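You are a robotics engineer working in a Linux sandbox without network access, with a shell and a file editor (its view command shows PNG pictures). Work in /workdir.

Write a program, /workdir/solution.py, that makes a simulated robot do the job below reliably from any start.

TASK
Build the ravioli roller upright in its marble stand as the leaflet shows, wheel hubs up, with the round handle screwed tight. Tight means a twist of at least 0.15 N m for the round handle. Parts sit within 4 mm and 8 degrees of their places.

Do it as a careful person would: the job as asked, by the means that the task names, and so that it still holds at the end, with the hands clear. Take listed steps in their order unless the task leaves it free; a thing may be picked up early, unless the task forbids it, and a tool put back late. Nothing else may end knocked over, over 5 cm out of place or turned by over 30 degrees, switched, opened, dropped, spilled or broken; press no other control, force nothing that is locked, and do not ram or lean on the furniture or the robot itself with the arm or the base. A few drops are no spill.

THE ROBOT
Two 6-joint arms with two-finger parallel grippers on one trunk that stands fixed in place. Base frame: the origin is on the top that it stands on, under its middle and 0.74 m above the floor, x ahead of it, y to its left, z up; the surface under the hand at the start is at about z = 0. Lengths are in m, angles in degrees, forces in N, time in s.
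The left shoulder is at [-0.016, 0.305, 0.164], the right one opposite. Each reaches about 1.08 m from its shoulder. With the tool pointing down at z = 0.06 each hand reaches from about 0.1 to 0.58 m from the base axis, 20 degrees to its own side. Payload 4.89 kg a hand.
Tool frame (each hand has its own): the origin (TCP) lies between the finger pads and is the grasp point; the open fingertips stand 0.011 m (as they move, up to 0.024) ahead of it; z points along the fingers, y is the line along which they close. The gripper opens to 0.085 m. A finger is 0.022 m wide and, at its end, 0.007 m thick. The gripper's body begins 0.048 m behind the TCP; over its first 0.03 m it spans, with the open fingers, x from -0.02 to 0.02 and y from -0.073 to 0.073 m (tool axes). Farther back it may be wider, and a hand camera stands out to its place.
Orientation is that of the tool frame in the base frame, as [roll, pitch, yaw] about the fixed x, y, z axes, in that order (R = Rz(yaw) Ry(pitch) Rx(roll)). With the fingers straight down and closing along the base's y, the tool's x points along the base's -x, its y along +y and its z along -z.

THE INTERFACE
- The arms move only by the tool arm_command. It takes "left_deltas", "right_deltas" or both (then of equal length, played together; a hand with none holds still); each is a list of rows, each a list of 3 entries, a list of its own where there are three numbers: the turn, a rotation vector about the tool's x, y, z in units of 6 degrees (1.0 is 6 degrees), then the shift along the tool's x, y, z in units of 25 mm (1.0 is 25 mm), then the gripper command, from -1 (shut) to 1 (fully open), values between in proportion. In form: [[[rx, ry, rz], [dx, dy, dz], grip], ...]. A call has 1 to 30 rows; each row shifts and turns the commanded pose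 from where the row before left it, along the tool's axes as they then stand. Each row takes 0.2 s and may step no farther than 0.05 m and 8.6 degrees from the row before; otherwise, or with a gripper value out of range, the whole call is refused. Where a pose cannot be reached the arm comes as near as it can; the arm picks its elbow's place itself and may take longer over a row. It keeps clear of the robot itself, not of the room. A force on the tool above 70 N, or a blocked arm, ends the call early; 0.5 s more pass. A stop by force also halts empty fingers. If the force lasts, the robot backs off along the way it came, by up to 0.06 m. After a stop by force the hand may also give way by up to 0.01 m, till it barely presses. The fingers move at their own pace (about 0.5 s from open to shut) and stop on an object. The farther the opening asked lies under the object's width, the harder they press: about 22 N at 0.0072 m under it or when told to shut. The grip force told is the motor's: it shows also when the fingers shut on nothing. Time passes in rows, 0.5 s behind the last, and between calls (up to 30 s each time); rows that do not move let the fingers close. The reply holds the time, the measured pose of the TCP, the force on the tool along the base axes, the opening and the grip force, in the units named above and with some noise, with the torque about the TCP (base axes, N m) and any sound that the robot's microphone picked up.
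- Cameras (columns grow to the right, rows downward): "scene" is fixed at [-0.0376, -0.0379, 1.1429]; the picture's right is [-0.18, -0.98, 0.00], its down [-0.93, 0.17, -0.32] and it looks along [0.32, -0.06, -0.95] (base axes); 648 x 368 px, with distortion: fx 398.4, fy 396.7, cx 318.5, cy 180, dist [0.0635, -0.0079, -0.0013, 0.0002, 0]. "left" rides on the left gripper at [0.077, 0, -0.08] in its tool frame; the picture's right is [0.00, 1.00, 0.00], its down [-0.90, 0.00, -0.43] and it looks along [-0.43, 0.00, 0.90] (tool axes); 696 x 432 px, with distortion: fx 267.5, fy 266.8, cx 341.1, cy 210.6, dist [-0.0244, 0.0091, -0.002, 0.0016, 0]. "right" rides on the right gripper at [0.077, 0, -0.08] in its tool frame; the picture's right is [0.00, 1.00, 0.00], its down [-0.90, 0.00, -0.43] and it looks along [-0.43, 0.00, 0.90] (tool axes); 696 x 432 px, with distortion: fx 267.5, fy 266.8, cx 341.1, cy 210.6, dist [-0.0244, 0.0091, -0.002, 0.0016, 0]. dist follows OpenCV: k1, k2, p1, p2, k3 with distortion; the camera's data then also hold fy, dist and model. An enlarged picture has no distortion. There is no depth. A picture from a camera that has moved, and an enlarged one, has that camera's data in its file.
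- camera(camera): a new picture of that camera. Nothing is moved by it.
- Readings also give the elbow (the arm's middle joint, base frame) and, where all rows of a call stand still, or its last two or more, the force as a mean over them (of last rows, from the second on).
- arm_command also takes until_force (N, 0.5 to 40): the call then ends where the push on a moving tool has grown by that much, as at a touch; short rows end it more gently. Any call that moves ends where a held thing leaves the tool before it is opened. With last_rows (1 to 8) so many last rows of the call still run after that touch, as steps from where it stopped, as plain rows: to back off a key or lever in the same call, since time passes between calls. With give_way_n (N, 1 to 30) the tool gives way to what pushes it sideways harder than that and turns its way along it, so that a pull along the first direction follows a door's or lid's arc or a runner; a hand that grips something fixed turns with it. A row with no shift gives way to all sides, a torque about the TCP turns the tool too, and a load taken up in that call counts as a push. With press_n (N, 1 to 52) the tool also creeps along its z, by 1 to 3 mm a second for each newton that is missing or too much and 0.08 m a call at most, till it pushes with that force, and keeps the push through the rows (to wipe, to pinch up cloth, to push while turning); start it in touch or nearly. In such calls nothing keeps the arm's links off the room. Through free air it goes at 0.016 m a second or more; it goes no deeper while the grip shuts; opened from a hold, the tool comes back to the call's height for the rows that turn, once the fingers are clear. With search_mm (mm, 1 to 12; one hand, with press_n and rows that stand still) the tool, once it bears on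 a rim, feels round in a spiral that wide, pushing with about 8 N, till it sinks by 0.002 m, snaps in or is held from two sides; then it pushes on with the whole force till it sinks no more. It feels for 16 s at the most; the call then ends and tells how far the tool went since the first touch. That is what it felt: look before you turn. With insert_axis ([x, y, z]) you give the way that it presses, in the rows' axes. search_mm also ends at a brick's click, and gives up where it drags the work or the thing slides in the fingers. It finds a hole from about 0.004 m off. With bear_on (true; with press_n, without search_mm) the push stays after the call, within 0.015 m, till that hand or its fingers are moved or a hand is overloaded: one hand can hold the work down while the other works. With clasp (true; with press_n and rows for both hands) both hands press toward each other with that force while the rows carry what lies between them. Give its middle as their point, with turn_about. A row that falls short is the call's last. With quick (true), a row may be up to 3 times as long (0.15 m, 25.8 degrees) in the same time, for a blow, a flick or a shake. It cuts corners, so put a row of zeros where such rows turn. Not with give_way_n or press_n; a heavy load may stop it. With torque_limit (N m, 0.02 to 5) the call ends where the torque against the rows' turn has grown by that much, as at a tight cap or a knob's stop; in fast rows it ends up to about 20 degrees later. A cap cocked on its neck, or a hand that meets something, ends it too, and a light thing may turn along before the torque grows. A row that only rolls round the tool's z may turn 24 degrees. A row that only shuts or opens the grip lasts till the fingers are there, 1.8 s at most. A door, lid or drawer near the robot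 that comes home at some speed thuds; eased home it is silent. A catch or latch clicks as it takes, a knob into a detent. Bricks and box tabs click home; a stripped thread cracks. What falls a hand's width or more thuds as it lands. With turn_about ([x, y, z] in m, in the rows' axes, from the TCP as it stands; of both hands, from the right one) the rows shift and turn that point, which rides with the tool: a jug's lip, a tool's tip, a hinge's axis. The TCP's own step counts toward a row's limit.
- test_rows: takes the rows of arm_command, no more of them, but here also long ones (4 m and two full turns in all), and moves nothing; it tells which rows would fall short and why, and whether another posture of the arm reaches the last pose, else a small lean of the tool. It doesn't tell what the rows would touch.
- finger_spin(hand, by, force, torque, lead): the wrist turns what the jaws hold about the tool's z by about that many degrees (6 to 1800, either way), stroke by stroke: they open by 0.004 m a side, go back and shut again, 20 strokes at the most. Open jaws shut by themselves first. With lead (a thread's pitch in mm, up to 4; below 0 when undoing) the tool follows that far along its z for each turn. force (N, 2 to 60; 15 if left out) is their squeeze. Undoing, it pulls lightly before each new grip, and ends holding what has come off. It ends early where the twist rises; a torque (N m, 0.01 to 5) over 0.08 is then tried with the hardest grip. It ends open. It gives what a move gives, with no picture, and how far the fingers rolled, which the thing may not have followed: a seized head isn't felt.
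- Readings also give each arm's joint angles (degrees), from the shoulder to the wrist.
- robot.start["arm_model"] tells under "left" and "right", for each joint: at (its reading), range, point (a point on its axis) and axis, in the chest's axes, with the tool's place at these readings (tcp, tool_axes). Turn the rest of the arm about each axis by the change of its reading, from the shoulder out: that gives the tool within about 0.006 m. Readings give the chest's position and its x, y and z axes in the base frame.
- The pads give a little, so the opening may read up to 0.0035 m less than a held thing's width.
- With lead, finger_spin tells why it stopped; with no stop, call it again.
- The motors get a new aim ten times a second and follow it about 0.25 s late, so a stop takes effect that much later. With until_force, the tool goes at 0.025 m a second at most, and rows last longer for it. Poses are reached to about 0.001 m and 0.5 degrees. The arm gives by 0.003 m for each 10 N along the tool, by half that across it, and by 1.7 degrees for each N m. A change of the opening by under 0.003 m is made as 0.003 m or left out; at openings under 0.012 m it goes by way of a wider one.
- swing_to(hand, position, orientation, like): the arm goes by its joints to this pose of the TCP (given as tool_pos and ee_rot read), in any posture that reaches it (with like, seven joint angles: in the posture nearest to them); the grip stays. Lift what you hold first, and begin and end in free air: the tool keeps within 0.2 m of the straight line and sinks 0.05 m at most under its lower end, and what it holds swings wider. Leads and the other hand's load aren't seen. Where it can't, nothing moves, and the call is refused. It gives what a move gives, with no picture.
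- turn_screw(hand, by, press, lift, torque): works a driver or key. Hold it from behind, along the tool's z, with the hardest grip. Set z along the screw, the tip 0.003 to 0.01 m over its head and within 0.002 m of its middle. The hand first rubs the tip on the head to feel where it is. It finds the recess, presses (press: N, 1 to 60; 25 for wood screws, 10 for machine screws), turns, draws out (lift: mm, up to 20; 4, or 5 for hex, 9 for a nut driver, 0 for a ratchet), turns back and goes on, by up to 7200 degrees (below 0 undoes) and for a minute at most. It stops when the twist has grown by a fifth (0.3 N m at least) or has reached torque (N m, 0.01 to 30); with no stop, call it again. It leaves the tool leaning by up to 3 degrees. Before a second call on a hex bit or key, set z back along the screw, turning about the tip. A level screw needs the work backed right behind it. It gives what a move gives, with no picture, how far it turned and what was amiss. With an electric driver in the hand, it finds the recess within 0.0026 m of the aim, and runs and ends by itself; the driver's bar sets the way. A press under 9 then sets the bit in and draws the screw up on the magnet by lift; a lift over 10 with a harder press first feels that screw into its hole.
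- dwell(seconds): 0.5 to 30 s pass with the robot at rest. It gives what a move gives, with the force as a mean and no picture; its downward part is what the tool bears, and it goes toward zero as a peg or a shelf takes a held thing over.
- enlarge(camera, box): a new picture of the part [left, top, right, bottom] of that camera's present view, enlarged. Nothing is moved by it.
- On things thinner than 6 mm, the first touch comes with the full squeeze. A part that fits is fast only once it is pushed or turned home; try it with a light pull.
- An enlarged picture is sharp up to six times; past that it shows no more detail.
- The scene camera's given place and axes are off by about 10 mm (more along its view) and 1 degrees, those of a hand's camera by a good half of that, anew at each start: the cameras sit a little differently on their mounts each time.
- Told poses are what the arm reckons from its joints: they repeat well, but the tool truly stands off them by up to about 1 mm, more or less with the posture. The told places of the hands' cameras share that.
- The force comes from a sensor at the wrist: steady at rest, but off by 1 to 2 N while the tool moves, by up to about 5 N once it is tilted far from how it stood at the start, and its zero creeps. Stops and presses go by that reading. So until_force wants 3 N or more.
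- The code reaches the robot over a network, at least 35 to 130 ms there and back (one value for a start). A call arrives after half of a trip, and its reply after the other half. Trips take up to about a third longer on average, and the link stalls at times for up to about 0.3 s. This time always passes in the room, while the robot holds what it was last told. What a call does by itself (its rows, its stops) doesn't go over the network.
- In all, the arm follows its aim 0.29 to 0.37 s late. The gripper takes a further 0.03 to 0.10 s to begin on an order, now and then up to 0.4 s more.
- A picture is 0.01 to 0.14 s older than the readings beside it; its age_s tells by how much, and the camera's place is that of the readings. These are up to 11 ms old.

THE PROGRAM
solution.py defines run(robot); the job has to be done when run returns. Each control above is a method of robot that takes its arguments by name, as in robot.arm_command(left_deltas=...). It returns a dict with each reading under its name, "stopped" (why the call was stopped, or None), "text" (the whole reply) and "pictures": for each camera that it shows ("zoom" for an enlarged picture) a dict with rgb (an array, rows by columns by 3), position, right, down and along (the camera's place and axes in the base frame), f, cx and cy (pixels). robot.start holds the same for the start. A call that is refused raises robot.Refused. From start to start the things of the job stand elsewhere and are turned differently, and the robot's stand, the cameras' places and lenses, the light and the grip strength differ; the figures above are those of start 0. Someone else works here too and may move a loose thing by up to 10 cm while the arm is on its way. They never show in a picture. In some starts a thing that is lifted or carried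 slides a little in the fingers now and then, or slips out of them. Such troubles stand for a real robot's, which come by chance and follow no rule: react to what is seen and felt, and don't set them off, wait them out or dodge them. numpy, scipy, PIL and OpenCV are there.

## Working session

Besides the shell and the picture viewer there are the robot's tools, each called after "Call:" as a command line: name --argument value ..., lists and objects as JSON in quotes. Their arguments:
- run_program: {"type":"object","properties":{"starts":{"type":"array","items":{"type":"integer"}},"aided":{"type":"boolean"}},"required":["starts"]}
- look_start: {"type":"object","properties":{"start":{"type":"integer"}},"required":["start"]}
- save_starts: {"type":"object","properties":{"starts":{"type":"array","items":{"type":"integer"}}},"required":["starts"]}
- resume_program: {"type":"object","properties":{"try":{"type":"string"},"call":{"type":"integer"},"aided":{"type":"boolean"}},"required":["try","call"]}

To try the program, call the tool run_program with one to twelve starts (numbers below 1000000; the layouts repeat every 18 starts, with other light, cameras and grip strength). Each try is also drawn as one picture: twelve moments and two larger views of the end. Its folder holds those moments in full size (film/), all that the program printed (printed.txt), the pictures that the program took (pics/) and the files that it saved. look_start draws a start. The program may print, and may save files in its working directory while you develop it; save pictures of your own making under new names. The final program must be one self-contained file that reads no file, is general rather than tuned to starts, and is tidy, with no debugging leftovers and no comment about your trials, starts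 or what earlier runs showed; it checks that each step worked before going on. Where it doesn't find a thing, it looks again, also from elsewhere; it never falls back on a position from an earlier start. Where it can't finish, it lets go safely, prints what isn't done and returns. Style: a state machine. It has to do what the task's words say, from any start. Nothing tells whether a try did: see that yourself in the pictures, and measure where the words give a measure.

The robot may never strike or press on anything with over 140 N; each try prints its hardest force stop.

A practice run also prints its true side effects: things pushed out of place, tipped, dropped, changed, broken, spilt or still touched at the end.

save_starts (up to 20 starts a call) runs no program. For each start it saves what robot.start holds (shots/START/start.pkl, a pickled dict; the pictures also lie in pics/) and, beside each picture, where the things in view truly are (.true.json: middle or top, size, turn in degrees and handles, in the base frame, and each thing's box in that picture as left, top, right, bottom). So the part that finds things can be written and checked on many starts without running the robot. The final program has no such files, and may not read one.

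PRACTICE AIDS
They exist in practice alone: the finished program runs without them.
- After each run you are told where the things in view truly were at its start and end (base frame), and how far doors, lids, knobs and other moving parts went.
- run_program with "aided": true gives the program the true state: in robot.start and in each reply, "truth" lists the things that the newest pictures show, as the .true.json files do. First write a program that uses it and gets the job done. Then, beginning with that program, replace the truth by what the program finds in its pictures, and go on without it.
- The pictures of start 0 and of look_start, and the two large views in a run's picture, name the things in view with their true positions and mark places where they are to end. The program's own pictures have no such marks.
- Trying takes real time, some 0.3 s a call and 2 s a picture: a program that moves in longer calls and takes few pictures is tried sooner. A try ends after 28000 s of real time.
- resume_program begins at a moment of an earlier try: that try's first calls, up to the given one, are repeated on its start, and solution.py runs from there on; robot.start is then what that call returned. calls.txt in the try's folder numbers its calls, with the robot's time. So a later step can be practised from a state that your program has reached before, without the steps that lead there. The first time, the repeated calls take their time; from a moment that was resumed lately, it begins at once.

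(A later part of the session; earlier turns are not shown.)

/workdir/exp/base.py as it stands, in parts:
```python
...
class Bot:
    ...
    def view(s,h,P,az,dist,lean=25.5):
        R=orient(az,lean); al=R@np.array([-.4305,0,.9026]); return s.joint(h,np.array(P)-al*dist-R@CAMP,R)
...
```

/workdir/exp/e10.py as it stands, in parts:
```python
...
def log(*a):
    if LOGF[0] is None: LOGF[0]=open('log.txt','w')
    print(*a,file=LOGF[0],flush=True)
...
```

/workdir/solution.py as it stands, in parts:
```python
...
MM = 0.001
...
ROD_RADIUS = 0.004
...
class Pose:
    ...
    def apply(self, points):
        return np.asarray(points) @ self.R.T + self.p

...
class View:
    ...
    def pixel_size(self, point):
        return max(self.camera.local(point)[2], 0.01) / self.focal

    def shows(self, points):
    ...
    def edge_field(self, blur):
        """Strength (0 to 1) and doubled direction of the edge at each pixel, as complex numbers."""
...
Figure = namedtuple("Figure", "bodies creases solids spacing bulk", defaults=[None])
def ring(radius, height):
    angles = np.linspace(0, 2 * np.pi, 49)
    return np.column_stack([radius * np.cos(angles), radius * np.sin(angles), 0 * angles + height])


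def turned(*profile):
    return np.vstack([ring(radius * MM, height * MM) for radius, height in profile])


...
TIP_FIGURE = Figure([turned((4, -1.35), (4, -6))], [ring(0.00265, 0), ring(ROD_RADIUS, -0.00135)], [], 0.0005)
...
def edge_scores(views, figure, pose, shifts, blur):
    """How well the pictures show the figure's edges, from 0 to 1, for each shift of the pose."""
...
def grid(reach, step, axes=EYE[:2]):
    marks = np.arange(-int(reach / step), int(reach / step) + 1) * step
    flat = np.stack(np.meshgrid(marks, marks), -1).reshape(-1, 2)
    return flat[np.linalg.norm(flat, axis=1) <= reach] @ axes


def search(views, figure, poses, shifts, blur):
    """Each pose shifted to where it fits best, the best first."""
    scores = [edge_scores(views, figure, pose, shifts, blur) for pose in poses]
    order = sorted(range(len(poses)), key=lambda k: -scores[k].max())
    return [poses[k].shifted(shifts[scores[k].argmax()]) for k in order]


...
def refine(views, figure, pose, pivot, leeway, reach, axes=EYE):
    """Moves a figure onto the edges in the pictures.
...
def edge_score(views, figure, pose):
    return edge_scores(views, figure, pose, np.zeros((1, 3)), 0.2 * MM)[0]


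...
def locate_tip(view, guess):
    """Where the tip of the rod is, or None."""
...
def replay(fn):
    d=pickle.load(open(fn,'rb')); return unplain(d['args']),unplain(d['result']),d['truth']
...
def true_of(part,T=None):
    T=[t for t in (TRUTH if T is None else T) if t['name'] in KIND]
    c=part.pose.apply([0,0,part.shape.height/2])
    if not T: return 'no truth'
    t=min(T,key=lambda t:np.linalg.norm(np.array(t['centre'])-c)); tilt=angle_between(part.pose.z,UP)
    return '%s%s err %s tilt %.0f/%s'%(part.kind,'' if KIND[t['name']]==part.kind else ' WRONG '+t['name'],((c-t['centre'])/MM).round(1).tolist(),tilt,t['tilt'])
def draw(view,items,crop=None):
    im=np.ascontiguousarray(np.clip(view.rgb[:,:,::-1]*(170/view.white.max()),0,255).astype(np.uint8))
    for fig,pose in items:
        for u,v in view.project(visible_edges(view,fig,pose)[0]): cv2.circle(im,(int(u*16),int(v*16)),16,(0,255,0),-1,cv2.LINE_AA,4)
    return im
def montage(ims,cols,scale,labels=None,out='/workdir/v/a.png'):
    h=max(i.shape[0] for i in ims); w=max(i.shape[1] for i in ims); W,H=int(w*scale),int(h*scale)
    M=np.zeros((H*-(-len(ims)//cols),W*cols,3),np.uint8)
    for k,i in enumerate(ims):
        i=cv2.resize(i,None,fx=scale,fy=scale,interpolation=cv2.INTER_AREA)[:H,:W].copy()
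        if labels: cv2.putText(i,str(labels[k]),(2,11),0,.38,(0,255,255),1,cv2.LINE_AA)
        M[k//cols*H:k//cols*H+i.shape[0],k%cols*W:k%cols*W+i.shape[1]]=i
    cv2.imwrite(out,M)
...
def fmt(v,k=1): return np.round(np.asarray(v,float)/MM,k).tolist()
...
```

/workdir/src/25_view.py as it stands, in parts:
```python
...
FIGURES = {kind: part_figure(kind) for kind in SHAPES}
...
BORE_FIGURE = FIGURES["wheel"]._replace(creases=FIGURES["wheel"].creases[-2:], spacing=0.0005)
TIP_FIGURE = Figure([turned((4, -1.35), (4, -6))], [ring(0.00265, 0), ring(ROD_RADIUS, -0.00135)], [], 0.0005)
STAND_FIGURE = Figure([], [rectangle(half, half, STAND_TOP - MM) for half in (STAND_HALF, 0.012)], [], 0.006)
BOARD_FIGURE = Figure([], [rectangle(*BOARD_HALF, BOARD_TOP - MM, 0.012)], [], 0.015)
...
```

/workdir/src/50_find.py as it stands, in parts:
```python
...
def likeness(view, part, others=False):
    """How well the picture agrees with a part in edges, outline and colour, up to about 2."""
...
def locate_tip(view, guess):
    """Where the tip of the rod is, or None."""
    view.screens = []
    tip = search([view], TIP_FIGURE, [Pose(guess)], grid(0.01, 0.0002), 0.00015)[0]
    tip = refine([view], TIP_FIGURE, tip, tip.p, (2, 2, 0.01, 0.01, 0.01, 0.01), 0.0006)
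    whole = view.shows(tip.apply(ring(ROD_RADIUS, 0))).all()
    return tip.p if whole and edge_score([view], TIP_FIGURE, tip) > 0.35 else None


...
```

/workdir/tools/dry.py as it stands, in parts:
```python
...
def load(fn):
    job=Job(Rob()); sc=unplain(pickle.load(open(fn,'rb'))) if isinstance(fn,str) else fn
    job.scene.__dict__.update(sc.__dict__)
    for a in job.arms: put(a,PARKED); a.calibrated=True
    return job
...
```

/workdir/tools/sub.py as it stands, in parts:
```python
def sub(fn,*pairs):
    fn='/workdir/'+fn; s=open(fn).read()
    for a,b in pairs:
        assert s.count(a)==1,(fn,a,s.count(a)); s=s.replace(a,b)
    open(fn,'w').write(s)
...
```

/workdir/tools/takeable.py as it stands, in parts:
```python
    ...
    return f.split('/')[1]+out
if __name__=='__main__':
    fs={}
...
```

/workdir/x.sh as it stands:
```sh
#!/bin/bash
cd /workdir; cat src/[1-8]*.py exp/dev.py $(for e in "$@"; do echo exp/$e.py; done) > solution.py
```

View /workdir/v/a.png

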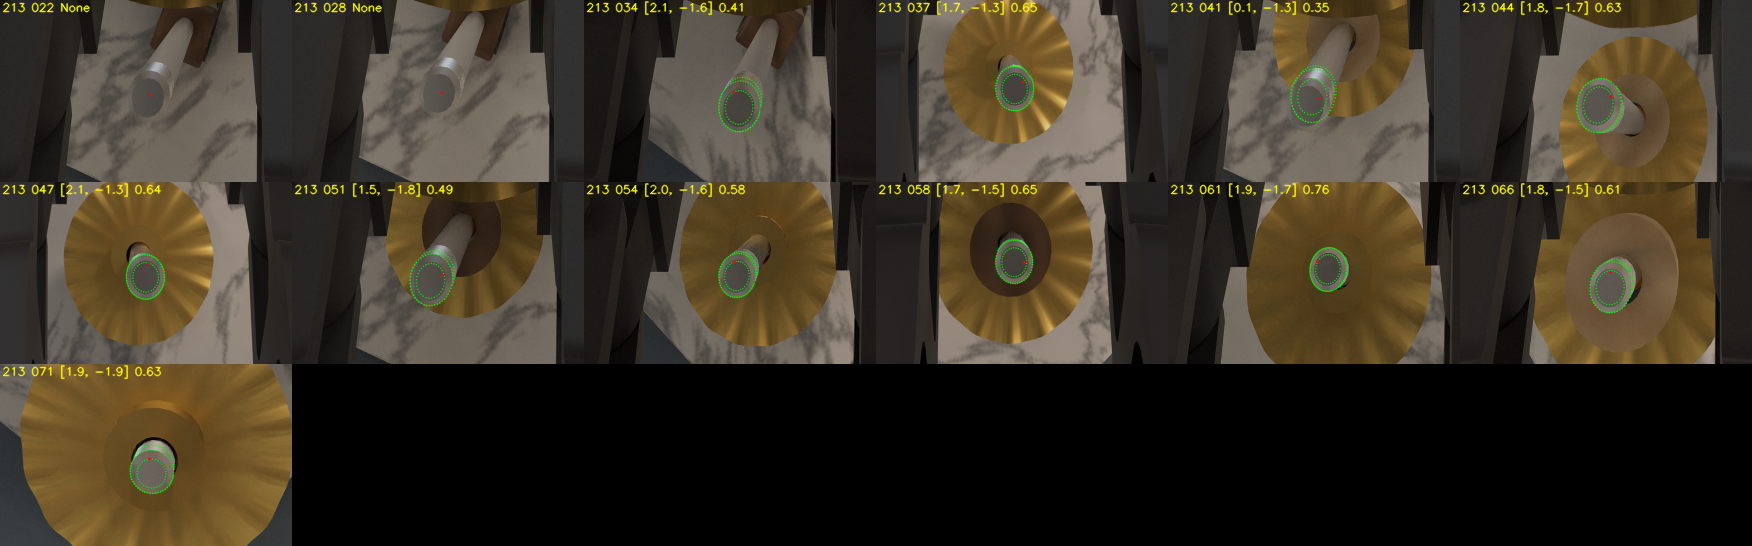

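```bash
cd /workdir && cat > /tmp/t1.py <<'E'
import sys,glob; sys.path.insert(0,'/workdir')
from solution import *
ims=[];labs=[]
for n in ('022','028','041','034'):
    f='runs/038_start213/rec/%s_locate_tip.pkl'%n
    (view,guess),r,T=replay(f); view.screens=[]
    true=guess+[0.0019,-0.0015,0]
    t=refine([view],TIP_FIGURE,Pose(true),true,(2,2,.01,.01,.01,.01),.0006)
    b=search([view], TIP_FIGURE, [Pose(guess)], grid(0.01, 0.0002), 0.00015)[0]
    print(n,view.rgb.shape,view.pixel_size(guess)/MM,'near true',fmt(t.p-guess),edge_score([view],TIP_FIGURE,t),'search',fmt(b.p-guess),edge_score([view],TIP_FIGURE,b),view.white)
    ims+= [draw(view,[]),draw(view,[(TIP_FIGURE,t)])]
    e=view.edge_field(0.00015/view.pixel_size(guess)); ims.append(cv2.cvtColor((np.abs(e)*255).astype(np.uint8),cv2.COLOR_GRAY2BGR))
montage(ims,3,.8)
E
python3 /tmp/t1.py
```

```text
022 (434, 696, 3) 0.07861242430608811 near true [1.6, -1.5, -0.0] 0.14011918173895943 search [-9.8, 0.2, 0.0] 0.2749303976694743 [220.65019 202.65308 181.8519 ]
028 (434, 696, 3) 0.07861131978276953 near true [1.7, -1.4, -0.0] 0.12207088205549452 search [-9.8, 0.0, 0.0] 0.34552963574727374 [220.65019 202.65308 181.8519 ]
041 (434, 696, 3) 0.07586791609418855 near true [1.6, -1.6, 0.0] 0.33519411087036133 search [0.0, -1.2, 0.0] 0.3563360373179118 [220.65019 202.65308 181.8519 ]
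034 (434, 696, 3) 0.0809170812558111 near true [2.1, -1.6, 0.0] 0.4080188009474013 search [2.2, -1.6, 0.0] 0.41733964284261066 [220.65019 202.65308 181.8519 ]
```

View /workdir/v/a.png

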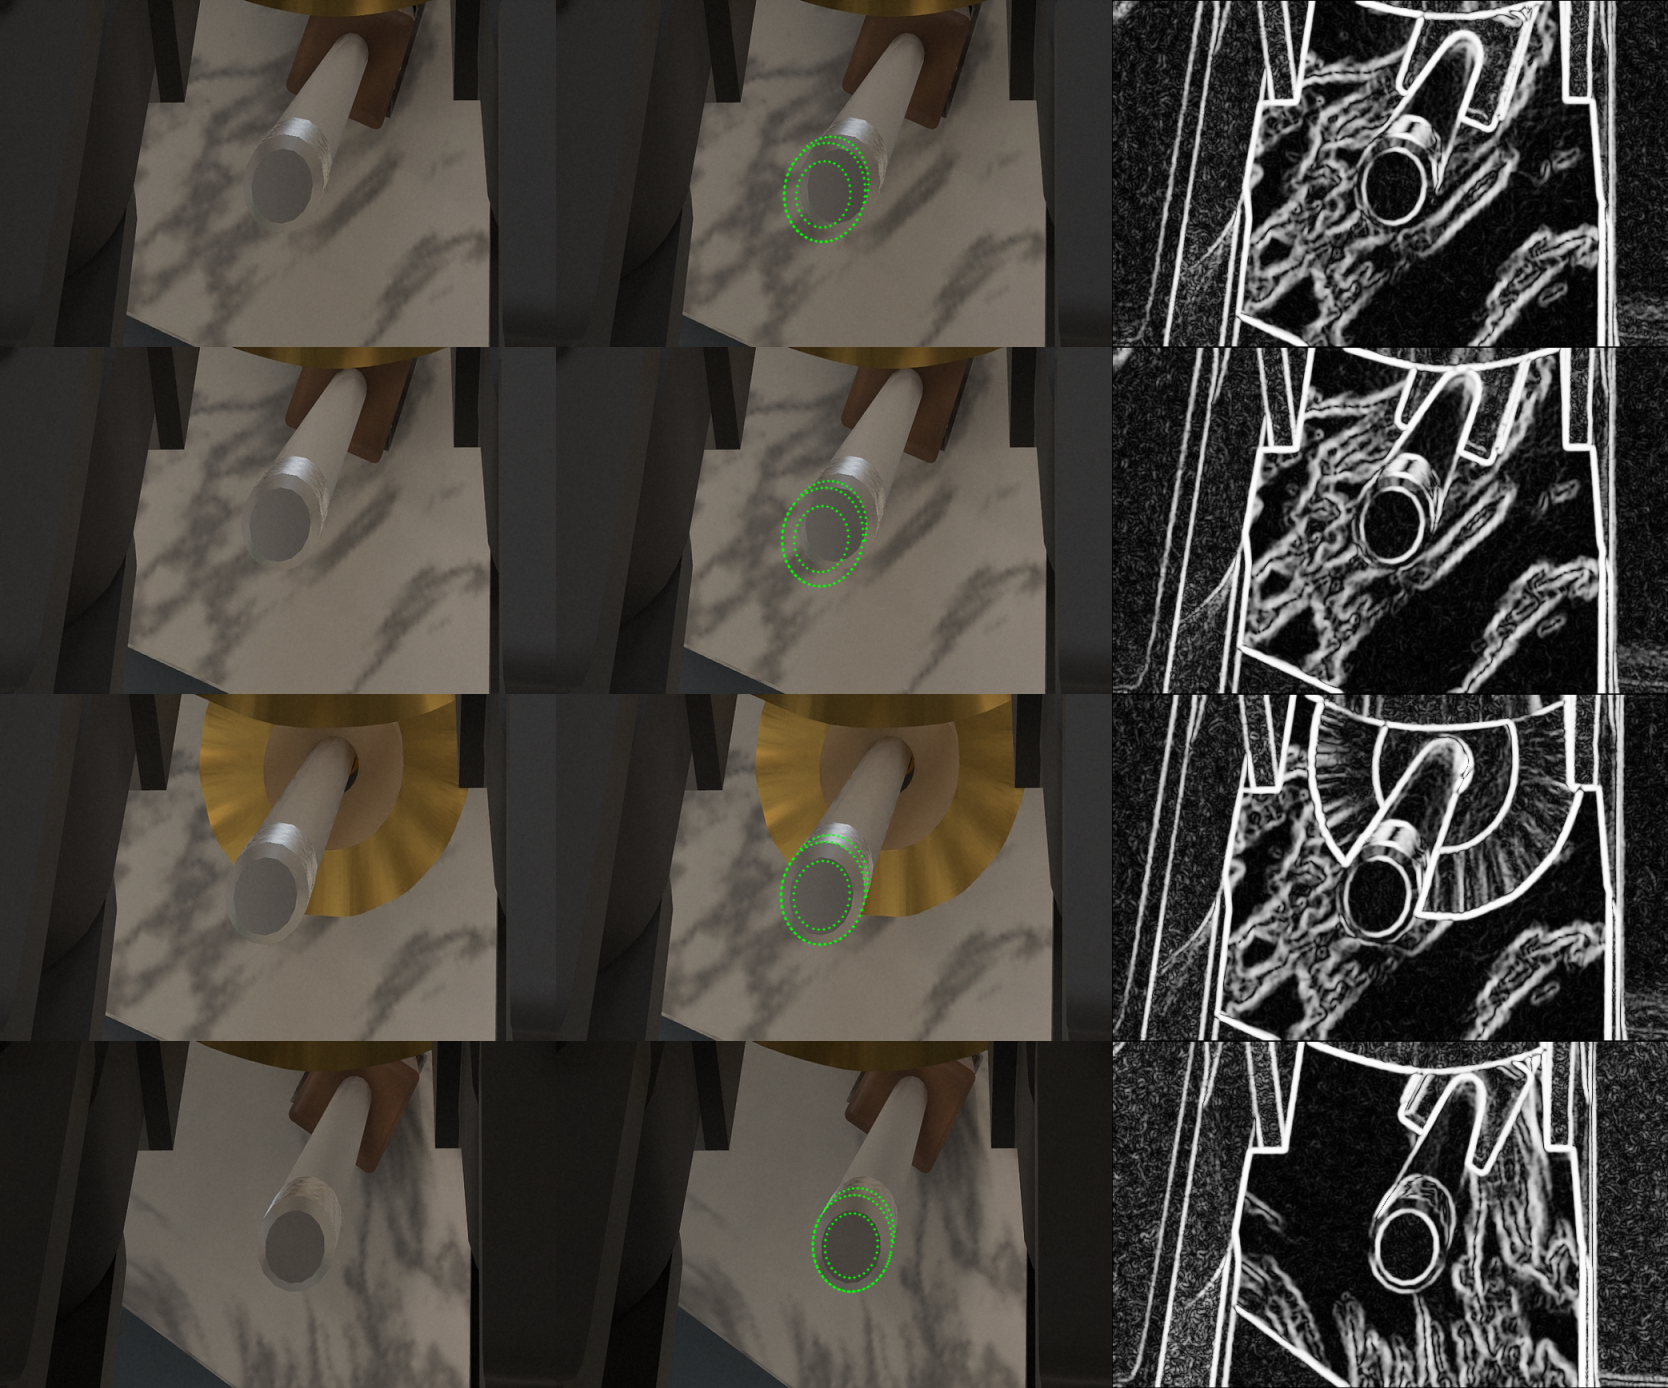

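```bash
cd /workdir && cat > /tmp/t2.py <<'E'
import sys,glob; sys.path.insert(0,'/workdir')
from solution import *
from multiprocessing import Pool
RS=np.arange(2.4,3.35,.05); HS=np.arange(.6,1.7,.1)
def one(f):
    (view,guess),r,T=replay(f); view.screens=[]
    if r is None: return None
    a=[edge_scores([view],Figure([],[ring(R*MM,0)],[],.0003),Pose(r),grid(.0006,.00008),.0001) for R in RS]
    k=int(np.argmax([x.max() for x in a])); c=r+grid(.0006,.00008)[a[k].argmax()]
    b=[edge_scores([view],Figure([],[ring(.004,-h*MM)],[],.0003),Pose(c),np.zeros((1,3)),.0001)[0] for h in HS]
    b2=[edge_scores([view],Figure([],[ring(R*MM,-MM)],[],.0003),Pose(c),np.zeros((1,3)),.0001)[0] for R in RS+1.1]
    return [x.max() for x in a],b,b2,(c-r)/MM
if __name__=='__main__':
  for d in sorted(glob.glob('runs/038_*'))+sorted(glob.glob('runs/035_*'))[:6]:
    R=[x for x in Pool(2).map(one,sorted(glob.glob(d+'/rec/*locate_tip.pkl'))) if x]
    a=np.array([x[0] for x in R]); b=np.array([x[1] for x in R]); c=np.array([x[2] for x in R])
    print(d,'inner',RS[a.argmax(1)].round(2).tolist(),'score',a.max(1).min().round(2),'h',HS[b.mean(0).argmax()].round(1),'outer',(RS+1.1)[c.mean(0).argmax()].round(2),'shift',np.abs([x[3] for x in R]).max().round(2))
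E
OMP_NUM_THREADS=1 python3 /tmp/t2.py
```

```text
runs/038_start206 inner [3.0, 2.95, 3.35, 2.95, 3.0, 2.95, 2.95, 2.95, 2.95, 3.0] score 0.28 h 1.5 outer 4.0 shift 0.56
runs/038_start212 inner [3.0, 2.95, 2.95, 2.95, 2.95, 3.0, 2.95, 3.0, 2.95, 2.95] score 0.67 h 1.6 outer 4.0 shift 0.08
runs/038_start213 inner [2.95, 2.95, 3.2, 2.95, 3.0, 3.0, 3.0, 3.0, 2.95, 3.0, 2.95] score 0.21 h 1.5 outer 4.0 shift 0.56
runs/038_start214 inner [2.95, 2.95, 2.95, 2.95, 3.0, 2.95, 2.95, 2.95, 2.95, 2.95] score 0.42 h 1.2 outer 4.0 shift 0.08
runs/038_start215 inner [2.95, 2.95, 2.95, 2.95, 2.95, 2.95, 2.95, 2.95, 2.95, 2.95] score 0.65 h 1.4 outer 4.0 shift 0.08
runs/038_start216 inner [3.35, 3.0, 3.35, 2.95, 2.95, 2.95, 2.95, 2.95, 3.0, 2.95] score 0.27 h 1.4 outer 3.95 shift 0.48
runs/038_start217 inner [2.95, 2.95, 2.95, 3.0, 2.95, 2.95, 2.95, 2.95, 2.95, 2.95] score 0.53 h 1.6 outer 4.0 shift 0.08
runs/038_start218 inner [3.0, 2.95, 3.0, 2.95, 3.0, 3.0, 3.0, 3.0, 2.95, 3.0] score 0.57 h 1.4 outer 4.05 shift 0.24
runs/038_start219 inner [2.95, 2.95, 2.95, 3.0, 2.95, 3.0, 2.95, 3.0, 2.95, 2.95] score 0.59 h 1.3 outer 4.0 shift 0.32
runs/038_start220 inner [2.95, 2.95, 2.95, 2.95, 2.95, 2.95, 2.95, 3.0, 2.95, 2.95, 2.95] score 0.63 h 1.3 outer 4.0 shift 0.08
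runs/038_start221 inner [2.95, 2.95, 2.95, 3.0, 2.95, 3.0, 3.0, 3.0, 2.95, 2.95] score 0.52 h 1.4 outer 4.0 shift 0.08
runs/038_start222 inner [3.0, 2.95, 3.0, 2.95, 2.95, 2.95, 3.0, 3.0, 3.0, 2.95] score 0.52 h 1.5 outer 4.0 shift 0.32
runs/035_start202 inner [3.0, 3.0, 2.95, 3.0, 2.95, 3.0, 2.95, 2.95, 3.0, 2.95] score 0.52 h 1.6 outer 4.0 shift 0.16
runs/035_start203 inner [2.95, 2.95, 2.95, 2.95, 2.95, 2.95, 2.95, 2.95, 2.95, 3.0] score 0.41 h 1.6 outer 4.0 shift 0.08
runs/035_start204 inner [2.95, 2.95, 2.95, 3.0, 2.95, 3.0, 3.0, 2.95, 2.95, 2.95] score 0.55 h 1.4 outer 4.0 shift 0.08
runs/035_start205 inner [2.95, 2.95, 2.95, 2.95, 2.95, 2.95, 2.95, 2.95, 2.8, 2.95] score 0.35 h 1.2 outer 4.05 shift 0.48
runs/035_start206 inner [2.9, 3.2, 3.0, 2.95, 3.0, 2.95, 3.35, 3.3, 2.95, 3.35, 3.35, 3.35, 2.95] score 0.23 h 1.5 outer 4.05 shift 0.56
runs/035_start207 inner [3.0, 2.95, 3.0, 2.95, 3.0, 2.95, 3.0, 3.0, 3.0, 2.95] score 0.64 h 1.5 outer 4.0 shift 0.08
```

```bash
cd /workdir && cat > /tmp/t3.py <<'E'
import sys,glob; sys.path.insert(0,'/workdir')
import solution as S
from solution import *
from multiprocessing import Pool
FIGS={'old':TIP_FIGURE,
 'A':Figure([turned((4, -1.4), (4, -6))], [ring(0.00297, 0), ring(ROD_RADIUS, -0.0014)], [], 0.0005),
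 'B':Figure([], [ring(0.00297, 0), ring(ROD_RADIUS, -0.0014)], [], 0.0005),
 'C':Figure([], [ring(0.00297, 0), ring(0.00297, 0), ring(ROD_RADIUS, -0.0014)], [], 0.0005),
 'D':Figure([turned((4, -1.4), (4, -6))], [ring(0.00297, 0), ring(0.00297, 0), ring(ROD_RADIUS, -0.0014)], [], 0.0005),
 }
G=grid(0.01,0.0002)
def one(f):
    (view,guess),r,T=replay(f); view.screens=[]; out={}
    for k,F in FIGS.items():
        s=edge_scores([view],F,Pose(guess),G,0.00015); b=G[s.argmax()]
        second=s[np.linalg.norm(G-b,axis=1)>0.0008].max()
        tip=refine([view],F,Pose(guess+b),guess+b,(2,2,.01,.01,.01,.01),.0006)
        out[k]=(s.max(),second,edge_score([view],F,tip),*(tip.p-guess)[:2]/MM,view.shows(tip.apply(ring(ROD_RADIUS,0))).all())
    return f,out
if __name__=='__main__':
    fs=sorted(glob.glob('runs/038_*/rec/*locate_tip.pkl')+glob.glob('runs/035_*/rec/*locate_tip.pkl')+glob.glob('runs/024_*/rec/*locate_tip.pkl')+glob.glob('runs/023_*/rec/*locate_tip.pkl'))
    R=Pool(2).map(one,fs); pickle.dump(R,open('/tmp/t3.pk','wb'))
    ok=[(f,o) for f,o in R if o['C'][5]]
    print(len(R),len(ok))
    for k in FIGS:
        a=np.array([o[k] for f,o in ok],float); ref=np.array([o['C'] for f,o in ok],float)
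        print(k,'score pct',np.percentile(a[:,2],[0,1,5,50]).round(2),'margin',np.percentile(a[:,0]-a[:,1],[0,1,5,50]).round(2),'second max',np.percentile(a[:,1],[50,95,100]).round(2),'off>0.4',(np.linalg.norm(a[:,3:5]-ref[:,3:5],axis=1)>.4).sum())
    for f,o in sorted(ok,key=lambda x:x[1]['C'][0]-x[1]['C'][1])[:10]: print(f,{k:np.round(v[:5],2).tolist() for k,v in o.items() if k in 'AC'})
E
time OMP_NUM_THREADS=1 python3 /tmp/t3.py
```

```text
382 357
old score pct [0.3  0.36 0.43 0.63] margin [0.   0.   0.03 0.12] second max [0.46 0.56 0.61] off>0.4 9
A score pct [0.35 0.47 0.54 0.73] margin [0.07 0.11 0.14 0.25] second max [0.47 0.57 0.63] off>0.4 0
B score pct [0.47 0.52 0.61 0.75] margin [0.17 0.21 0.24 0.32] second max [0.41 0.5  0.54] off>0.4 0
C score pct [0.51 0.57 0.65 0.78] margin [0.23 0.25 0.29 0.39] second max [0.38 0.45 0.51] off>0.4 0
D score pct [0.43 0.51 0.6  0.76] margin [0.14 0.19 0.22 0.32] second max [0.42 0.52 0.57] off>0.4 0
runs/038_start217/rec/055_locate_tip.pkl {'A': [0.6, 0.47, 0.61, 0.31, 0.02], 'C': [0.64, 0.41, 0.65, 0.33, 0.04]}
runs/035_start203/rec/026_locate_tip.pkl {'A': [0.41, 0.27, 0.45, 0.6, -0.33], 'C': [0.47, 0.24, 0.51, 0.62, -0.35]}
runs/038_start216/rec/033_locate_tip.pkl {'A': [0.47, 0.4, 0.5, 0.49, -0.53], 'C': [0.6, 0.36, 0.65, 0.5, -0.53]}
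runs/038_start214/rec/047_locate_tip.pkl {'A': [0.61, 0.47, 0.62, 0.23, 0.65], 'C': [0.59, 0.34, 0.62, 0.23, 0.64]}
runs/035_start208/rec/045_locate_tip.pkl {'A': [0.61, 0.43, 0.62, 0.21, 0.12], 'C': [0.58, 0.33, 0.6, 0.22, 0.1]}
runs/024_start13/rec/059_locate_tip.pkl {'A': [0.74, 0.59, 0.75, 0.05, -0.23], 'C': [0.69, 0.44, 0.7, 0.05, -0.24]}
runs/038_start216/rec/040_locate_tip.pkl {'A': [0.56, 0.43, 0.59, 0.48, -0.45], 'C': [0.66, 0.4, 0.68, 0.49, -0.44]}
runs/024_start0/rec/072_locate_tip.pkl {'A': [0.68, 0.55, 0.7, 0.76, 0.11], 'C': [0.69, 0.43, 0.69, 0.77, 0.1]}
runs/038_start212/rec/051_locate_tip.pkl {'A': [0.66, 0.52, 0.67, 0.43, 0.28], 'C': [0.74, 0.48, 0.76, 0.43, 0.29]}
runs/038_start206/rec/038_locate_tip.pkl {'A': [0.62, 0.4, 0.62, 1.0, -0.18], 'C': [0.61, 0.34, 0.62, 1.01, -0.18]}
real	0m42.666s
user	1m21.293s
sys	0m2.572s
```

```bash
cd /workdir && python3 - <<'E'
import pickle,numpy as np
R=pickle.load(open('/tmp/t3.pk','rb'))
from collections import Counter
print(Counter(f.split('/')[1] for f,o in R if not o['C'][5]))
for f,o in R:
    if o['C'][5] and np.linalg.norm(np.subtract(o['old'][3:5],o['C'][3:5]))>.3: print(f,np.round(o['old'],2),np.round(o['C'],2))
E
grep -n -B12 -A16 "did not go in" runs/038_start220/log.txt | cut -c1-170; for s in 214 217 220; do echo == $s; grep -B4 -A22 "is not where it was" runs/038_start$s/log.txt | cut -c1-150; done
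```

```text
Counter({'035_start206': 12, '035_start213': 11, '035_start203': 2})
runs/024_start17/rec/062_locate_tip.pkl [0.58 0.56 0.63 1.26 2.11 1.  ] [0.8  0.36 0.82 1.16 1.26 1.  ]
runs/024_start2/rec/023_locate_tip.pkl [ 0.32  0.31  0.38 -0.96  0.46  1.  ] [ 0.63  0.26  0.68 -0.1   0.52  1.  ]
runs/035_start205/rec/058_locate_tip.pkl [ 0.54  0.54  0.58 -0.2  -0.79  1.  ] [0.77 0.35 0.77 0.19 0.   1.  ]
runs/038_start206/rec/028_locate_tip.pkl [ 0.4   0.36  0.43  0.26 -0.71  1.  ] [ 0.54  0.27  0.55  0.96 -0.13  1.  ]
runs/038_start213/rec/022_locate_tip.pkl [ 0.24  0.24  0.3  -9.87  0.27  1.  ] [ 0.53  0.2   0.55  0.5  -0.36  1.  ]
runs/038_start213/rec/028_locate_tip.pkl [ 0.28  0.25  0.3  -9.85  0.29  1.  ] [ 0.54  0.21  0.56  0.14 -0.54  1.  ]
runs/038_start213/rec/041_locate_tip.pkl [ 0.31  0.3   0.35  0.1  -1.27  1.  ] [ 0.59  0.3   0.59  1.65 -1.58  1.  ]
runs/038_start216/rec/033_locate_tip.pkl [ 0.39  0.35  0.39 -0.24 -1.01  1.  ] [ 0.6   0.36  0.65  0.5  -0.53  1.  ]
runs/038_start216/rec/040_locate_tip.pkl [ 0.45  0.42  0.48 -0.24 -0.95  1.  ] [ 0.66  0.4   0.68  0.49 -0.44  1.  ]
runs/038_start216/rec/057_locate_tip.pkl [0.72 0.47 0.74 0.25 0.08 1.  ] [ 0.73  0.43  0.73  0.39 -0.22  1.  ]
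runs/038_start218/rec/049_locate_tip.pkl [ 0.76  0.58  0.76 -0.71 -0.14  1.  ] [ 0.83  0.45  0.83 -0.48  0.08  1.  ]
runs/038_start219/rec/022_locate_tip.pkl [ 0.42  0.35  0.41 -0.74  0.32  1.  ] [ 0.65  0.31  0.69 -0.7   0.66  1.  ]
runs/038_start219/rec/046_locate_tip.pkl [ 0.67  0.45  0.68 -0.96  0.63  1.  ] [ 0.81  0.41  0.83 -0.72  0.4   1.  ]
runs/038_start219/rec/060_locate_tip.pkl [ 0.66  0.52  0.68 -0.74  0.19  1.  ] [ 0.74  0.42  0.74 -0.73  0.54  1.  ]
runs/038_start222/rec/043_locate_tip.pkl [ 0.73  0.45  0.73 -0.22 -0.01  1.  ] [ 0.78  0.44  0.81 -0.07 -0.31  1.  ]
97-    feel z 282.9 left [0.4, 0.3, -0.0] F [2.0, 1.0, -1.0] open 19.6 
98-    feel z 196.1 left [0.3, -0.4, 5.2] F [2.0, 1.0, 1.0] open 19.6 stopped in row 14 (right hand)
99-== choose t=407 rec=39 built=6
100-    left short [184.0, -48.0, 8.0] lean 53 cost 1.4 spot None
101-== approach t=407 rec=39 built=6
102-    left short err [0.6, 0.2, -0.0] tilt 0/0 [184.0, -49.0, 8.0] lean 53 cost 0.6 spot None
103-== grasp t=417 rec=40 built=6
104-    feel z 28.9 left [0.0, -0.5, -0.1] F [1.0, 3.0, -3.0] open 36.8 
105-== thread t=430 rec=40 built=6
106-    held moved [-0.7, -0.1, 0.4] turn [0.2, -0.4, 0.1] short err [0.8, 0.8, -1.3] tilt 1/1
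107-    locate_tip [1.3, 0.6, 0.0]
108-    feel z 292.0 left [0.2, 0.1, 7.2] F [1.0, 3.0, -2.0] open 24.4 stopped in row 5 (left hand): 
109:   !! Setback the short spacer did not go in
110-== recover t=441 rec=42 built=6
111-== thread t=443 rec=42 built=6
112-    held moved [-1.5, -0.1, -1.9] turn [0.0, 4.8, 0.1] short err [0.1, 0.5, -1.7] tilt 5/5
113-== thread t=445 rec=43 built=6
114-    held moved [-0.0, -0.0, 0.1] turn [-0.0, 0.3, -0.0] short err [0.1, 0.8, -2.0] tilt 0/0
115-    locate_tip [1.1, 0.6, 0.0]
116-    feel z 286.3 left [-0.7, 0.1, 0.5] F [1.0, 3.0, -2.0] open 24.4 
117-    feel z 210.2 left [-0.3, -0.4, 3.4] F [0.0, 2.0, -1.0] open 24.4 stopped in row 12 (left hand):
118-== choose t=460 rec=45 built=7
119-    left wheel [388.0, 153.0, 19.0] lean 53 cost 0.6 spot None
120-== approach t=460 rec=45 built=7
121-    left wheel err [-0.1, 0.6, -0.5] tilt 0/0 [390.0, 154.0, 19.0] lean 53 cost 0.6 spot None
122-== grasp t=473 rec=47 built=7
123-    feel z 40.3 left [-0.3, -0.1, 0.1] F [-1.0, -1.0, 4.0] open 32.0 
124-== thread t=486 rec=47 built=7
125-    held moved [0.1, 0.0, 0.8] turn [-0.1, 0.3, -0.1] wheel err [0.8, 0.0, 0.1] tilt 0/0
== 214
    feel z 225.5 left [-0.1, 0.4, 4.9] F [-3.0, 0.0, 4.0] open 18.4 stopped in row 9 (left hand): 
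== choose t=508 rec=47 built=8
    right long [283.0, -90.0, 27.0] lean 53 cost 0.5 spot None
== approach t=508 rec=47 built=8
   !! Setback the long spacer is not where it was
== recover t=518 rec=49 built=8
== choose t=522 rec=49 built=8
    right long [248.0, -173.0, 27.0] lean 53 cost 0.3 spot None
== approach t=522 rec=49 built=8
    right long err [0.3, 0.5, 0.0] tilt 0/0 [248.0, -172.0, 27.0] lean 53 cost 0.3 spot None
== grasp t=526 rec=50 built=8
    feel z 41.5 left [0.4, -0.3, 0.5] F [-4.0, -3.0, 2.0] open 37.2 
== thread t=540 rec=50 built=8
    held moved [-0.6, 0.1, 1.2] turn [-0.2, -0.1, -0.1] long err [0.1, 0.2, -1.2] tilt 1/1
    locate_tip [0.4, 0.4, 0.0]
    feel z 285.2 left [-0.3, 0.6, 0.0] F [-2.0, -2.0, 1.0] open 23.2 
    feel z 239.1 left [0.3, 0.2, 3.9] F [-3.0, -2.0, 2.0] open 23.2 stopped in row 8 (right hand):
== choose t=557 rec=52 built=9
    right wheel [461.0, 100.0, 19.0] lean 53 cost 0.8 spot None
== approach t=557 rec=52 built=9
    right wheel err [-0.3, 0.6, -0.5] tilt 0/0 [461.0, 100.0, 19.0] lean 53 cost 0.8 spot None
== grasp t=567 rec=54 built=9
    feel z 39.1 left [-0.1, -0.2, -1.1] F [-1.0, -2.0, 2.0] open 32.4 
== thread t=580 rec=54 built=9
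    held moved [-0.5, 0.1, 0.4] turn [-0.1, 0.5, -0.1] wheel err [-0.2, 0.8, -0.1] tilt 1/0
    locate_tip [0.1, 0.5, 0.0]
    feel z 283.6 left [0.0, -0.6, -0.3] F [-2.0, -2.0, 1.0] open 20.0 
== 217
    feel z 166.7 left [0.7, -1.0, 5.1] F [0.0, 0.0, 2.0] open 19.4 stopped in row 18 (left hand):
== choose t=307 rec=29 built=4
    right short [515.0, -98.0, 13.0] lean 53 cost 1.3 spot None
== approach t=307 rec=29 built=4
   !! Setback the short spacer is not where it was
== recover t=319 rec=31 built=4
== survey t=323 rec=31 built=4
    [437.0, 239.0, 19.0] wheel err [0.2, 0.5, -0.5] tilt 0/0
    [331.0, 219.0, 19.0] wheel err [0.1, 0.6, -0.5] tilt 0/0
    [201.0, 192.0, 18.0] wheel err [1.0, 0.4, 1.1] tilt 23/24
    [290.0, -176.0, 27.0] long err [-0.1, 0.6, 0.0] tilt 0/0
    [360.0, -204.0, 47.0] handle err [-0.1, 0.8, -0.0] tilt 0/0
    [187.0, -30.0, 8.0] short err [0.2, 0.6, -0.0] tilt 0/0
    [514.0, -98.0, 12.0] short err [0.3, -0.4, 0.5] tilt 90/90
    clutter [[525.0, -97.0, -0.0], [448.0, -152.0, 12.0]]
== choose t=329 rec=33 built=4
    right short [187.0, -30.0, 8.0] lean 53 cost 3.5 spot None
== approach t=329 rec=33 built=4
    right short err [0.1, 0.2, -0.0] tilt 0/0 [187.0, -31.0, 8.0] lean 53 cost 3.5 spot None
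== grasp t=344 rec=34 built=4
    feel z 25.7 left [0.1, 0.3, -0.1] F [1.0, 3.0, -1.0] open 36.7 
== thread t=358 rec=34 built=4
    held moved [1.4, -0.0, 4.1] turn [0.4, -0.5, 0.3] short err [-0.0, -0.1, -0.8] tilt 1/1
== thread t=363 rec=35 built=4
    held moved [0.0, 0.0, -0.0] turn [0.1, -0.0, 0.1] short err [-0.3, 0.2, -0.6] tilt 0/0
    locate_tip [0.3, 0.0, 0.0]
    feel z 283.1 left [-0.2, -0.3, 1.1] F [0.0, 3.0, -1.0] open 23.8 
== 220
    feel z 177.4 left [-0.4, -0.1, 4.1] F [-2.0, -0.0, 6.0] open 24.8 stopped in row 16 (left hand):
== choose t=345 rec=32 built=5
    left wheel [370.0, 219.0, 19.0] lean 53 cost 0.4 spot None
== approach t=345 rec=32 built=5
   !! Setback the fluted wheel is not where it was
== recover t=352 rec=33 built=5
== survey t=355 rec=33 built=5
    [456.0, 202.0, 19.0] wheel err [0.2, 1.4, -0.5] tilt 0/0
    [123.0, 81.0, 7.0] wheel WRONG long spacer err [-66.1, 42.0, -8.5] tilt 0/0
    [357.0, -187.0, 25.0] handle err [1.6, -0.7, -0.0] tilt 90/90
    [190.0, 40.0, 15.0] long err [0.5, 1.0, -0.0] tilt 0/0
    [184.0, -48.0, 8.0] short err [1.0, 1.2, -0.0] tilt 0/0
    [388.0, 153.0, 19.0] wheel err [-1.7, -0.0, -0.5] tilt 0/0
    clutter [[458.0, -148.0, 12.0], [449.0, -153.0, 12.0]]
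== choose t=363 rec=35 built=5
    right wheel [123.0, 81.0, 7.0] lean 53 cost 0.5 spot None
== approach t=363 rec=35 built=5
    right wheel err [0.1, -0.3, -0.5] tilt 0/0 [122.0, 80.0, 7.0] lean 53 cost 0.5 spot None
== grasp t=374 rec=37 built=5
    feel z 27.8 left [0.7, 0.4, -0.4] F [2.0, 1.0, -1.0] open 32.0 
== thread t=388 rec=37 built=5
    held moved [0.0, -0.1, -0.5] turn [0.1, 0.5, 0.0] wheel err [-0.6, 0.5, -0.1] tilt 0/0
    locate_tip [0.4, 0.6, 0.0]
    feel z 282.9 left [0.4, 0.3, -0.0] F [2.0, 1.0, -1.0] open 19.6 
    feel z 196.1 left [0.3, -0.4, 5.2] F [2.0, 1.0, 1.0] open 19.6 stopped in row 14 (right hand)
== choose t=407 rec=39 built=6
    left short [184.0, -48.0, 8.0] lean 53 cost 1.4 spot None
```

```bash
cd /workdir && python3 - <<'E'
import sys; sys.path.insert(0,'tools')
from sub import *
import inspect,sub
print(inspect.getsource(sub))
E
cat tools/fh.py; ls runs/038_start217/rec | sed -n 30,42p
```

```text
def sub(fn,*pairs):
    fn='/workdir/'+fn; s=open(fn).read()
    for a,b in pairs:
        assert s.count(a)==1,(fn,a,s.count(a)); s=s.replace(a,b)
    open(fn,'w').write(s)
def between(fn,a,b,new):
    fn='/workdir/'+fn; s=open(fn).read(); i=s.index(a); j=s.index(b,i) if b else len(s)
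    open(fn,'w').write(s[:i]+new+s[j:])

import sys,glob; sys.path.insert(0,'/workdir')
from solution import *
ims=[]
for f in sys.argv[1:]:
    a,r0,T=replay(f); view,part,op=a; r=fit_held(*a); fig=FIGURES[part.kind]
    print(f,'guess',true_of(part,T),'| now',r and true_of(Part(part.kind,r),T), r and '%.2f'%edge_score([view],fig,r),'%.2f'%edge_score([view],fig,part.pose))
    ims+=[draw(view,[(fig,part.pose)]),draw(view,[(fig,r or part.pose)])]
montage(ims[:8],4,.6)
026_identify.pkl
027_fit_wheel.pkl
028_fit_held.pkl
029_locate_tip.pkl
029_scene.pk
030_identify.pkl
031_identify.pkl
032_identify.pkl
033_identify.pkl
033_scene.pk
034_identify.pkl
035_fit_held.pkl
036_fit_held.pkl
```

```bash
cd /workdir && python3 - <<'E'
import sys; sys.path.insert(0,'tools')
from sub import *
sub('src/25_view.py',("TIP_FIGURE = Figure([turned((4, -1.35), (4, -6))], [ring(0.00265, 0), ring(ROD_RADIUS, -0.00135)], [], 0.0005)\n",
"TIP_FIGURE = Figure([], [ring(0.00297, 0)] * 2 + [ring(ROD_RADIUS, -0.0014)], [], 0.0005)   # the flat top counts twice\n"))
sub('src/50_find.py',("edge_score([view], TIP_FIGURE, tip) > 0.35","edge_score([view], TIP_FIGURE, tip) > 0.42"))
E
./x.sh e10; python3 tools/fh.py runs/038_start220/rec/04[134]_fit_held.pkl runs/038_start214/rec/051_fit_held.pkl; cp v/a.png v/b.png
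cat > /tmp/t4.py <<'E'
import sys,glob; sys.path.insert(0,'/workdir')
from solution import *
ims=[]
for n in ('030','031','032','033'):
    a,r,T=replay('runs/038_start217/rec/%s_identify.pkl'%n); view,point,scene,others=a
    print(n,fmt(point,0),r and (true_of(r,T),likeness(view,r)), fmt(view.camera.p,0))
    ims.append(draw(view,[(FIGURES[r.kind],r.pose)] if r else []))
montage(ims,4,.6)
E
python3 /tmp/t4.py
```

```text
runs/038_start220/rec/041_fit_held.pkl guess short err [0.9, 0.8, -0.5] tilt 0/1 | now short err [0.8, 0.8, -1.3] tilt 1/1 0.85 0.77
runs/038_start220/rec/043_fit_held.pkl guess short err [1.1, 2.8, -1.6] tilt 0/5 | now short err [0.1, 0.5, -1.7] tilt 5/5 0.85 0.11
runs/038_start220/rec/044_fit_held.pkl guess short err [0.1, 0.8, -1.9] tilt 0/0 | now short err [0.1, 0.8, -2.0] tilt 0/0 0.86 0.85
runs/038_start214/rec/051_fit_held.pkl guess long err [0.7, -0.1, -0.0] tilt 0/1 | now long err [0.1, 0.2, -1.2] tilt 1/1 0.84 0.70
030 [515.0, -98.0, 13.0] None [398.0, -99.0, 94.0]
031 [525.0, -97.0, 10.0] None [398.0, -99.0, 94.0]
032 [516.0, -98.0, 10.0] ('short err [0.3, -0.4, 0.5] tilt 90/90', np.float64(1.6338415168164024)) [419.0, -162.0, 497.0]
033 [448.0, -152.0, 22.0] None [419.0, -162.0, 497.0]
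```

View /workdir/v/b.png

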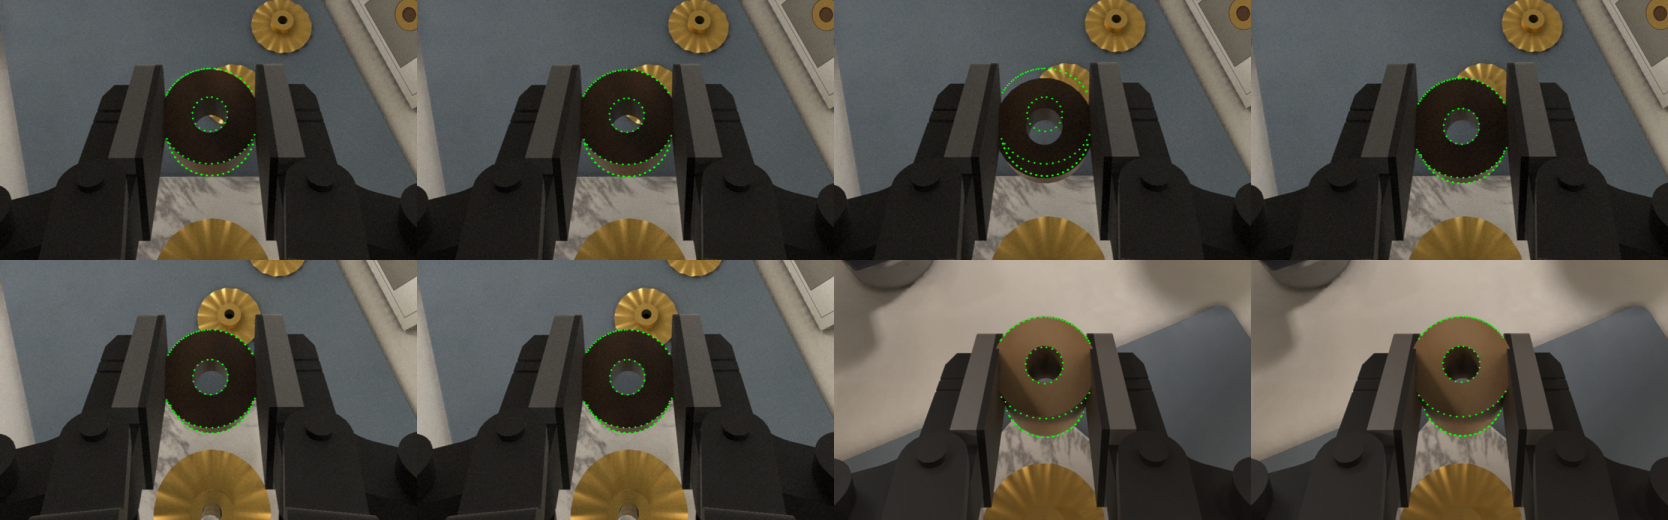

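View /workdir/v/a.png

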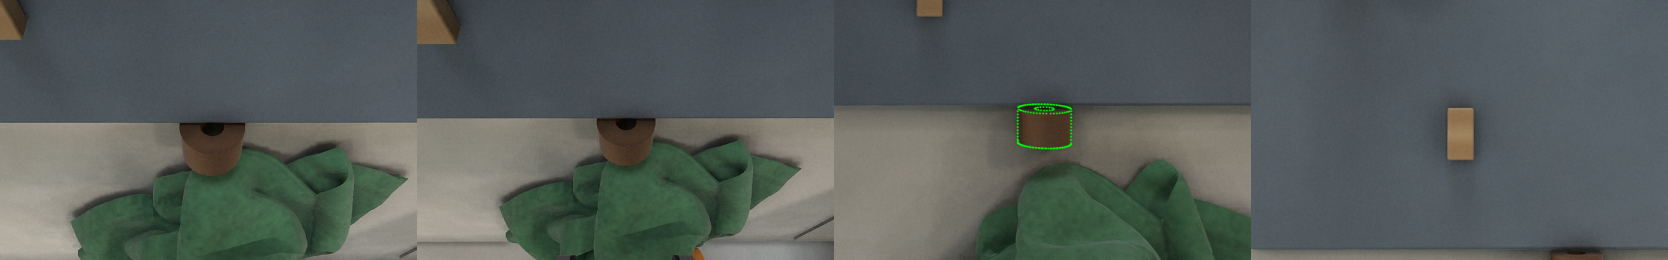

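```bash
cd /workdir && grep -n -A22 "== choose.*built=6" runs/038_start217/log.txt | cut -c1-150; cat runs/031_start109/printed.txt; grep -n -A3 "== choose.*built=[46]" runs/024_start1/log.txt | cut -c1-150; python3 - <<'E'
import glob,re
for f in sorted(glob.glob('/workdir/runs/0[23]*/log.txt')):
    s=open(f).read()
    n=re.findall(r'Setback (.*)',s)
    if n and f>'/workdir/runs/023': print(f.split('/')[3],[x[:45] for x in n if 'held thing left' not in x][:8])
E
```

```text
102:== choose t=429 rec=41 built=6
103-    right short [514.0, -98.0, 12.0] lean 59 cost 5.1 spot None
104-== approach t=429 rec=41 built=6
105-    right short err [-0.6, 0.7, 0.5] tilt 90/90 [513.0, -97.0, 12.0] lean 59 cost 3.2 spot None
106-== grasp t=441 rec=42 built=6
107-    feel z 29.9 left [0.1, -0.5, -0.6] F [0.0, 1.0, 0.0] open 37.1 
108-== thread t=454 rec=42 built=6
109-    held moved [-1.5, 0.3, 0.6] turn [0.4, 0.3, 0.3] short err [-0.3, 0.3, -0.7] tilt 1/179
110-    locate_tip [0.5, -0.2, 0.0]
111-    feel z 270.1 left [0.2, 0.6, 0.2] F [1.0, 1.0, 1.0] open 23.0 
112-    feel z 195.3 left [0.3, 0.3, 4.4] F [1.0, 1.0, 3.0] open 23.0 stopped in row 12 (right hand)
113-== choose t=476 rec=44 built=7
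114-    left wheel [437.0, 239.0, 19.0] lean 53 cost 0.5 spot None
115-== approach t=476 rec=44 built=7
116-    left wheel err [0.1, 0.0, -0.5] tilt 0/0 [437.0, 239.0, 19.0] lean 53 cost 0.5 spot None
117-== grasp t=490 rec=46 built=7
118-    feel z 40.2 left [0.0, 0.4, 0.0] F [-1.0, -0.0, 2.0] open 32.0 
119-== thread t=504 rec=46 built=7
120-    held moved [0.2, -0.1, -0.8] turn [-0.0, 0.4, -0.0] wheel err [0.4, -0.5, 0.2] tilt 0/0
121-    locate_tip [0.5, -0.4, 0.0]
122-    feel z 283.5 left [-0.9, 0.3, 0.9] F [-1.0, -0.0, 2.0] open 19.4 
123-    feel z 224.6 left [-0.2, -0.2, 5.0] F [-0.0, -0.0, 3.0] open 19.4 stopped in row 10 (left hand):
124-== choose t=522 rec=48 built=8
The roller is built and tight.
64:== choose t=308 rec=29 built=4
65-    right short [513.0, -97.0, 12.0] lean 59 cost 2.0 spot None
66-== approach t=308 rec=29 built=4
67-    right short err [-0.1, 0.8, 0.5] tilt 90/90 [514.0, -97.0, 12.0] lean 59 cost 0.6 spot None
--
88:== choose t=404 rec=37 built=6
89-    right short [187.0, -31.0, 8.0] lean 53 cost 3.7 spot None
90-== approach t=404 rec=37 built=6
91-    right short err [0.1, -0.0, -0.0] tilt 0/0 [187.0, -31.0, 8.0] lean 53 cost 3.5 spot None
023_start12 []
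023_start14 []
023_start15 []
024_start0 []
024_start16 ['the fluted wheel did not go in', 'the fingers did not close on the round handle', 'the round handle is not where it was']
024_start17 ['the short spacer is not where it was', 'the round handle is not where it was', 'the round handle is not where it was']
025_start1 ['test drop', 'test drop', 'test drop', 'test drop', 'test drop', 'test drop']
025_start3 ['test drop', 'test drop', 'test drop', 'test drop', 'test drop', 'test drop', 'test drop', 'test drop']
025_start8 ['test drop', 'test drop', 'test drop', 'test drop', 'test drop', 'test drop', 'test drop', 'test drop']
025_start9 ['test drop', 'test drop', 'test drop', 'test drop', 'test drop', 'test drop', 'test drop', 'test drop']
030_start4 []
032_start100 []
035_start205 []
035_start206 ['the fluted wheel did not go in', 'the fluted wheel did not go in', 'the fluted wheel did not go in']
035_start207 []
035_start209 ['the round handle is not where it was']
035_start210 ['the round handle is not where it was']
035_start211 []
035_start212 ['the round handle is not where it was', 'the fingers did not close on the round handle', 'the fingers did not close on the round handle', 'the fingers did not close on the round handle', 'the fingers did not close on the round handle']
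035_start213 ["the fluted wheel can't be put in its place as", 'the fluted wheel did not go in', 'the fluted wheel did not go in', "the fluted wheel can't be put in its place as"]
038_start206 []
038_start213 ['the fluted wheel did not go in']
038_start214 ['the long spacer is not where it was']
038_start217 ['the short spacer is not where it was']
038_start219 []
038_start220 ['the fluted wheel is not where it was', 'the short spacer did not go in']
```

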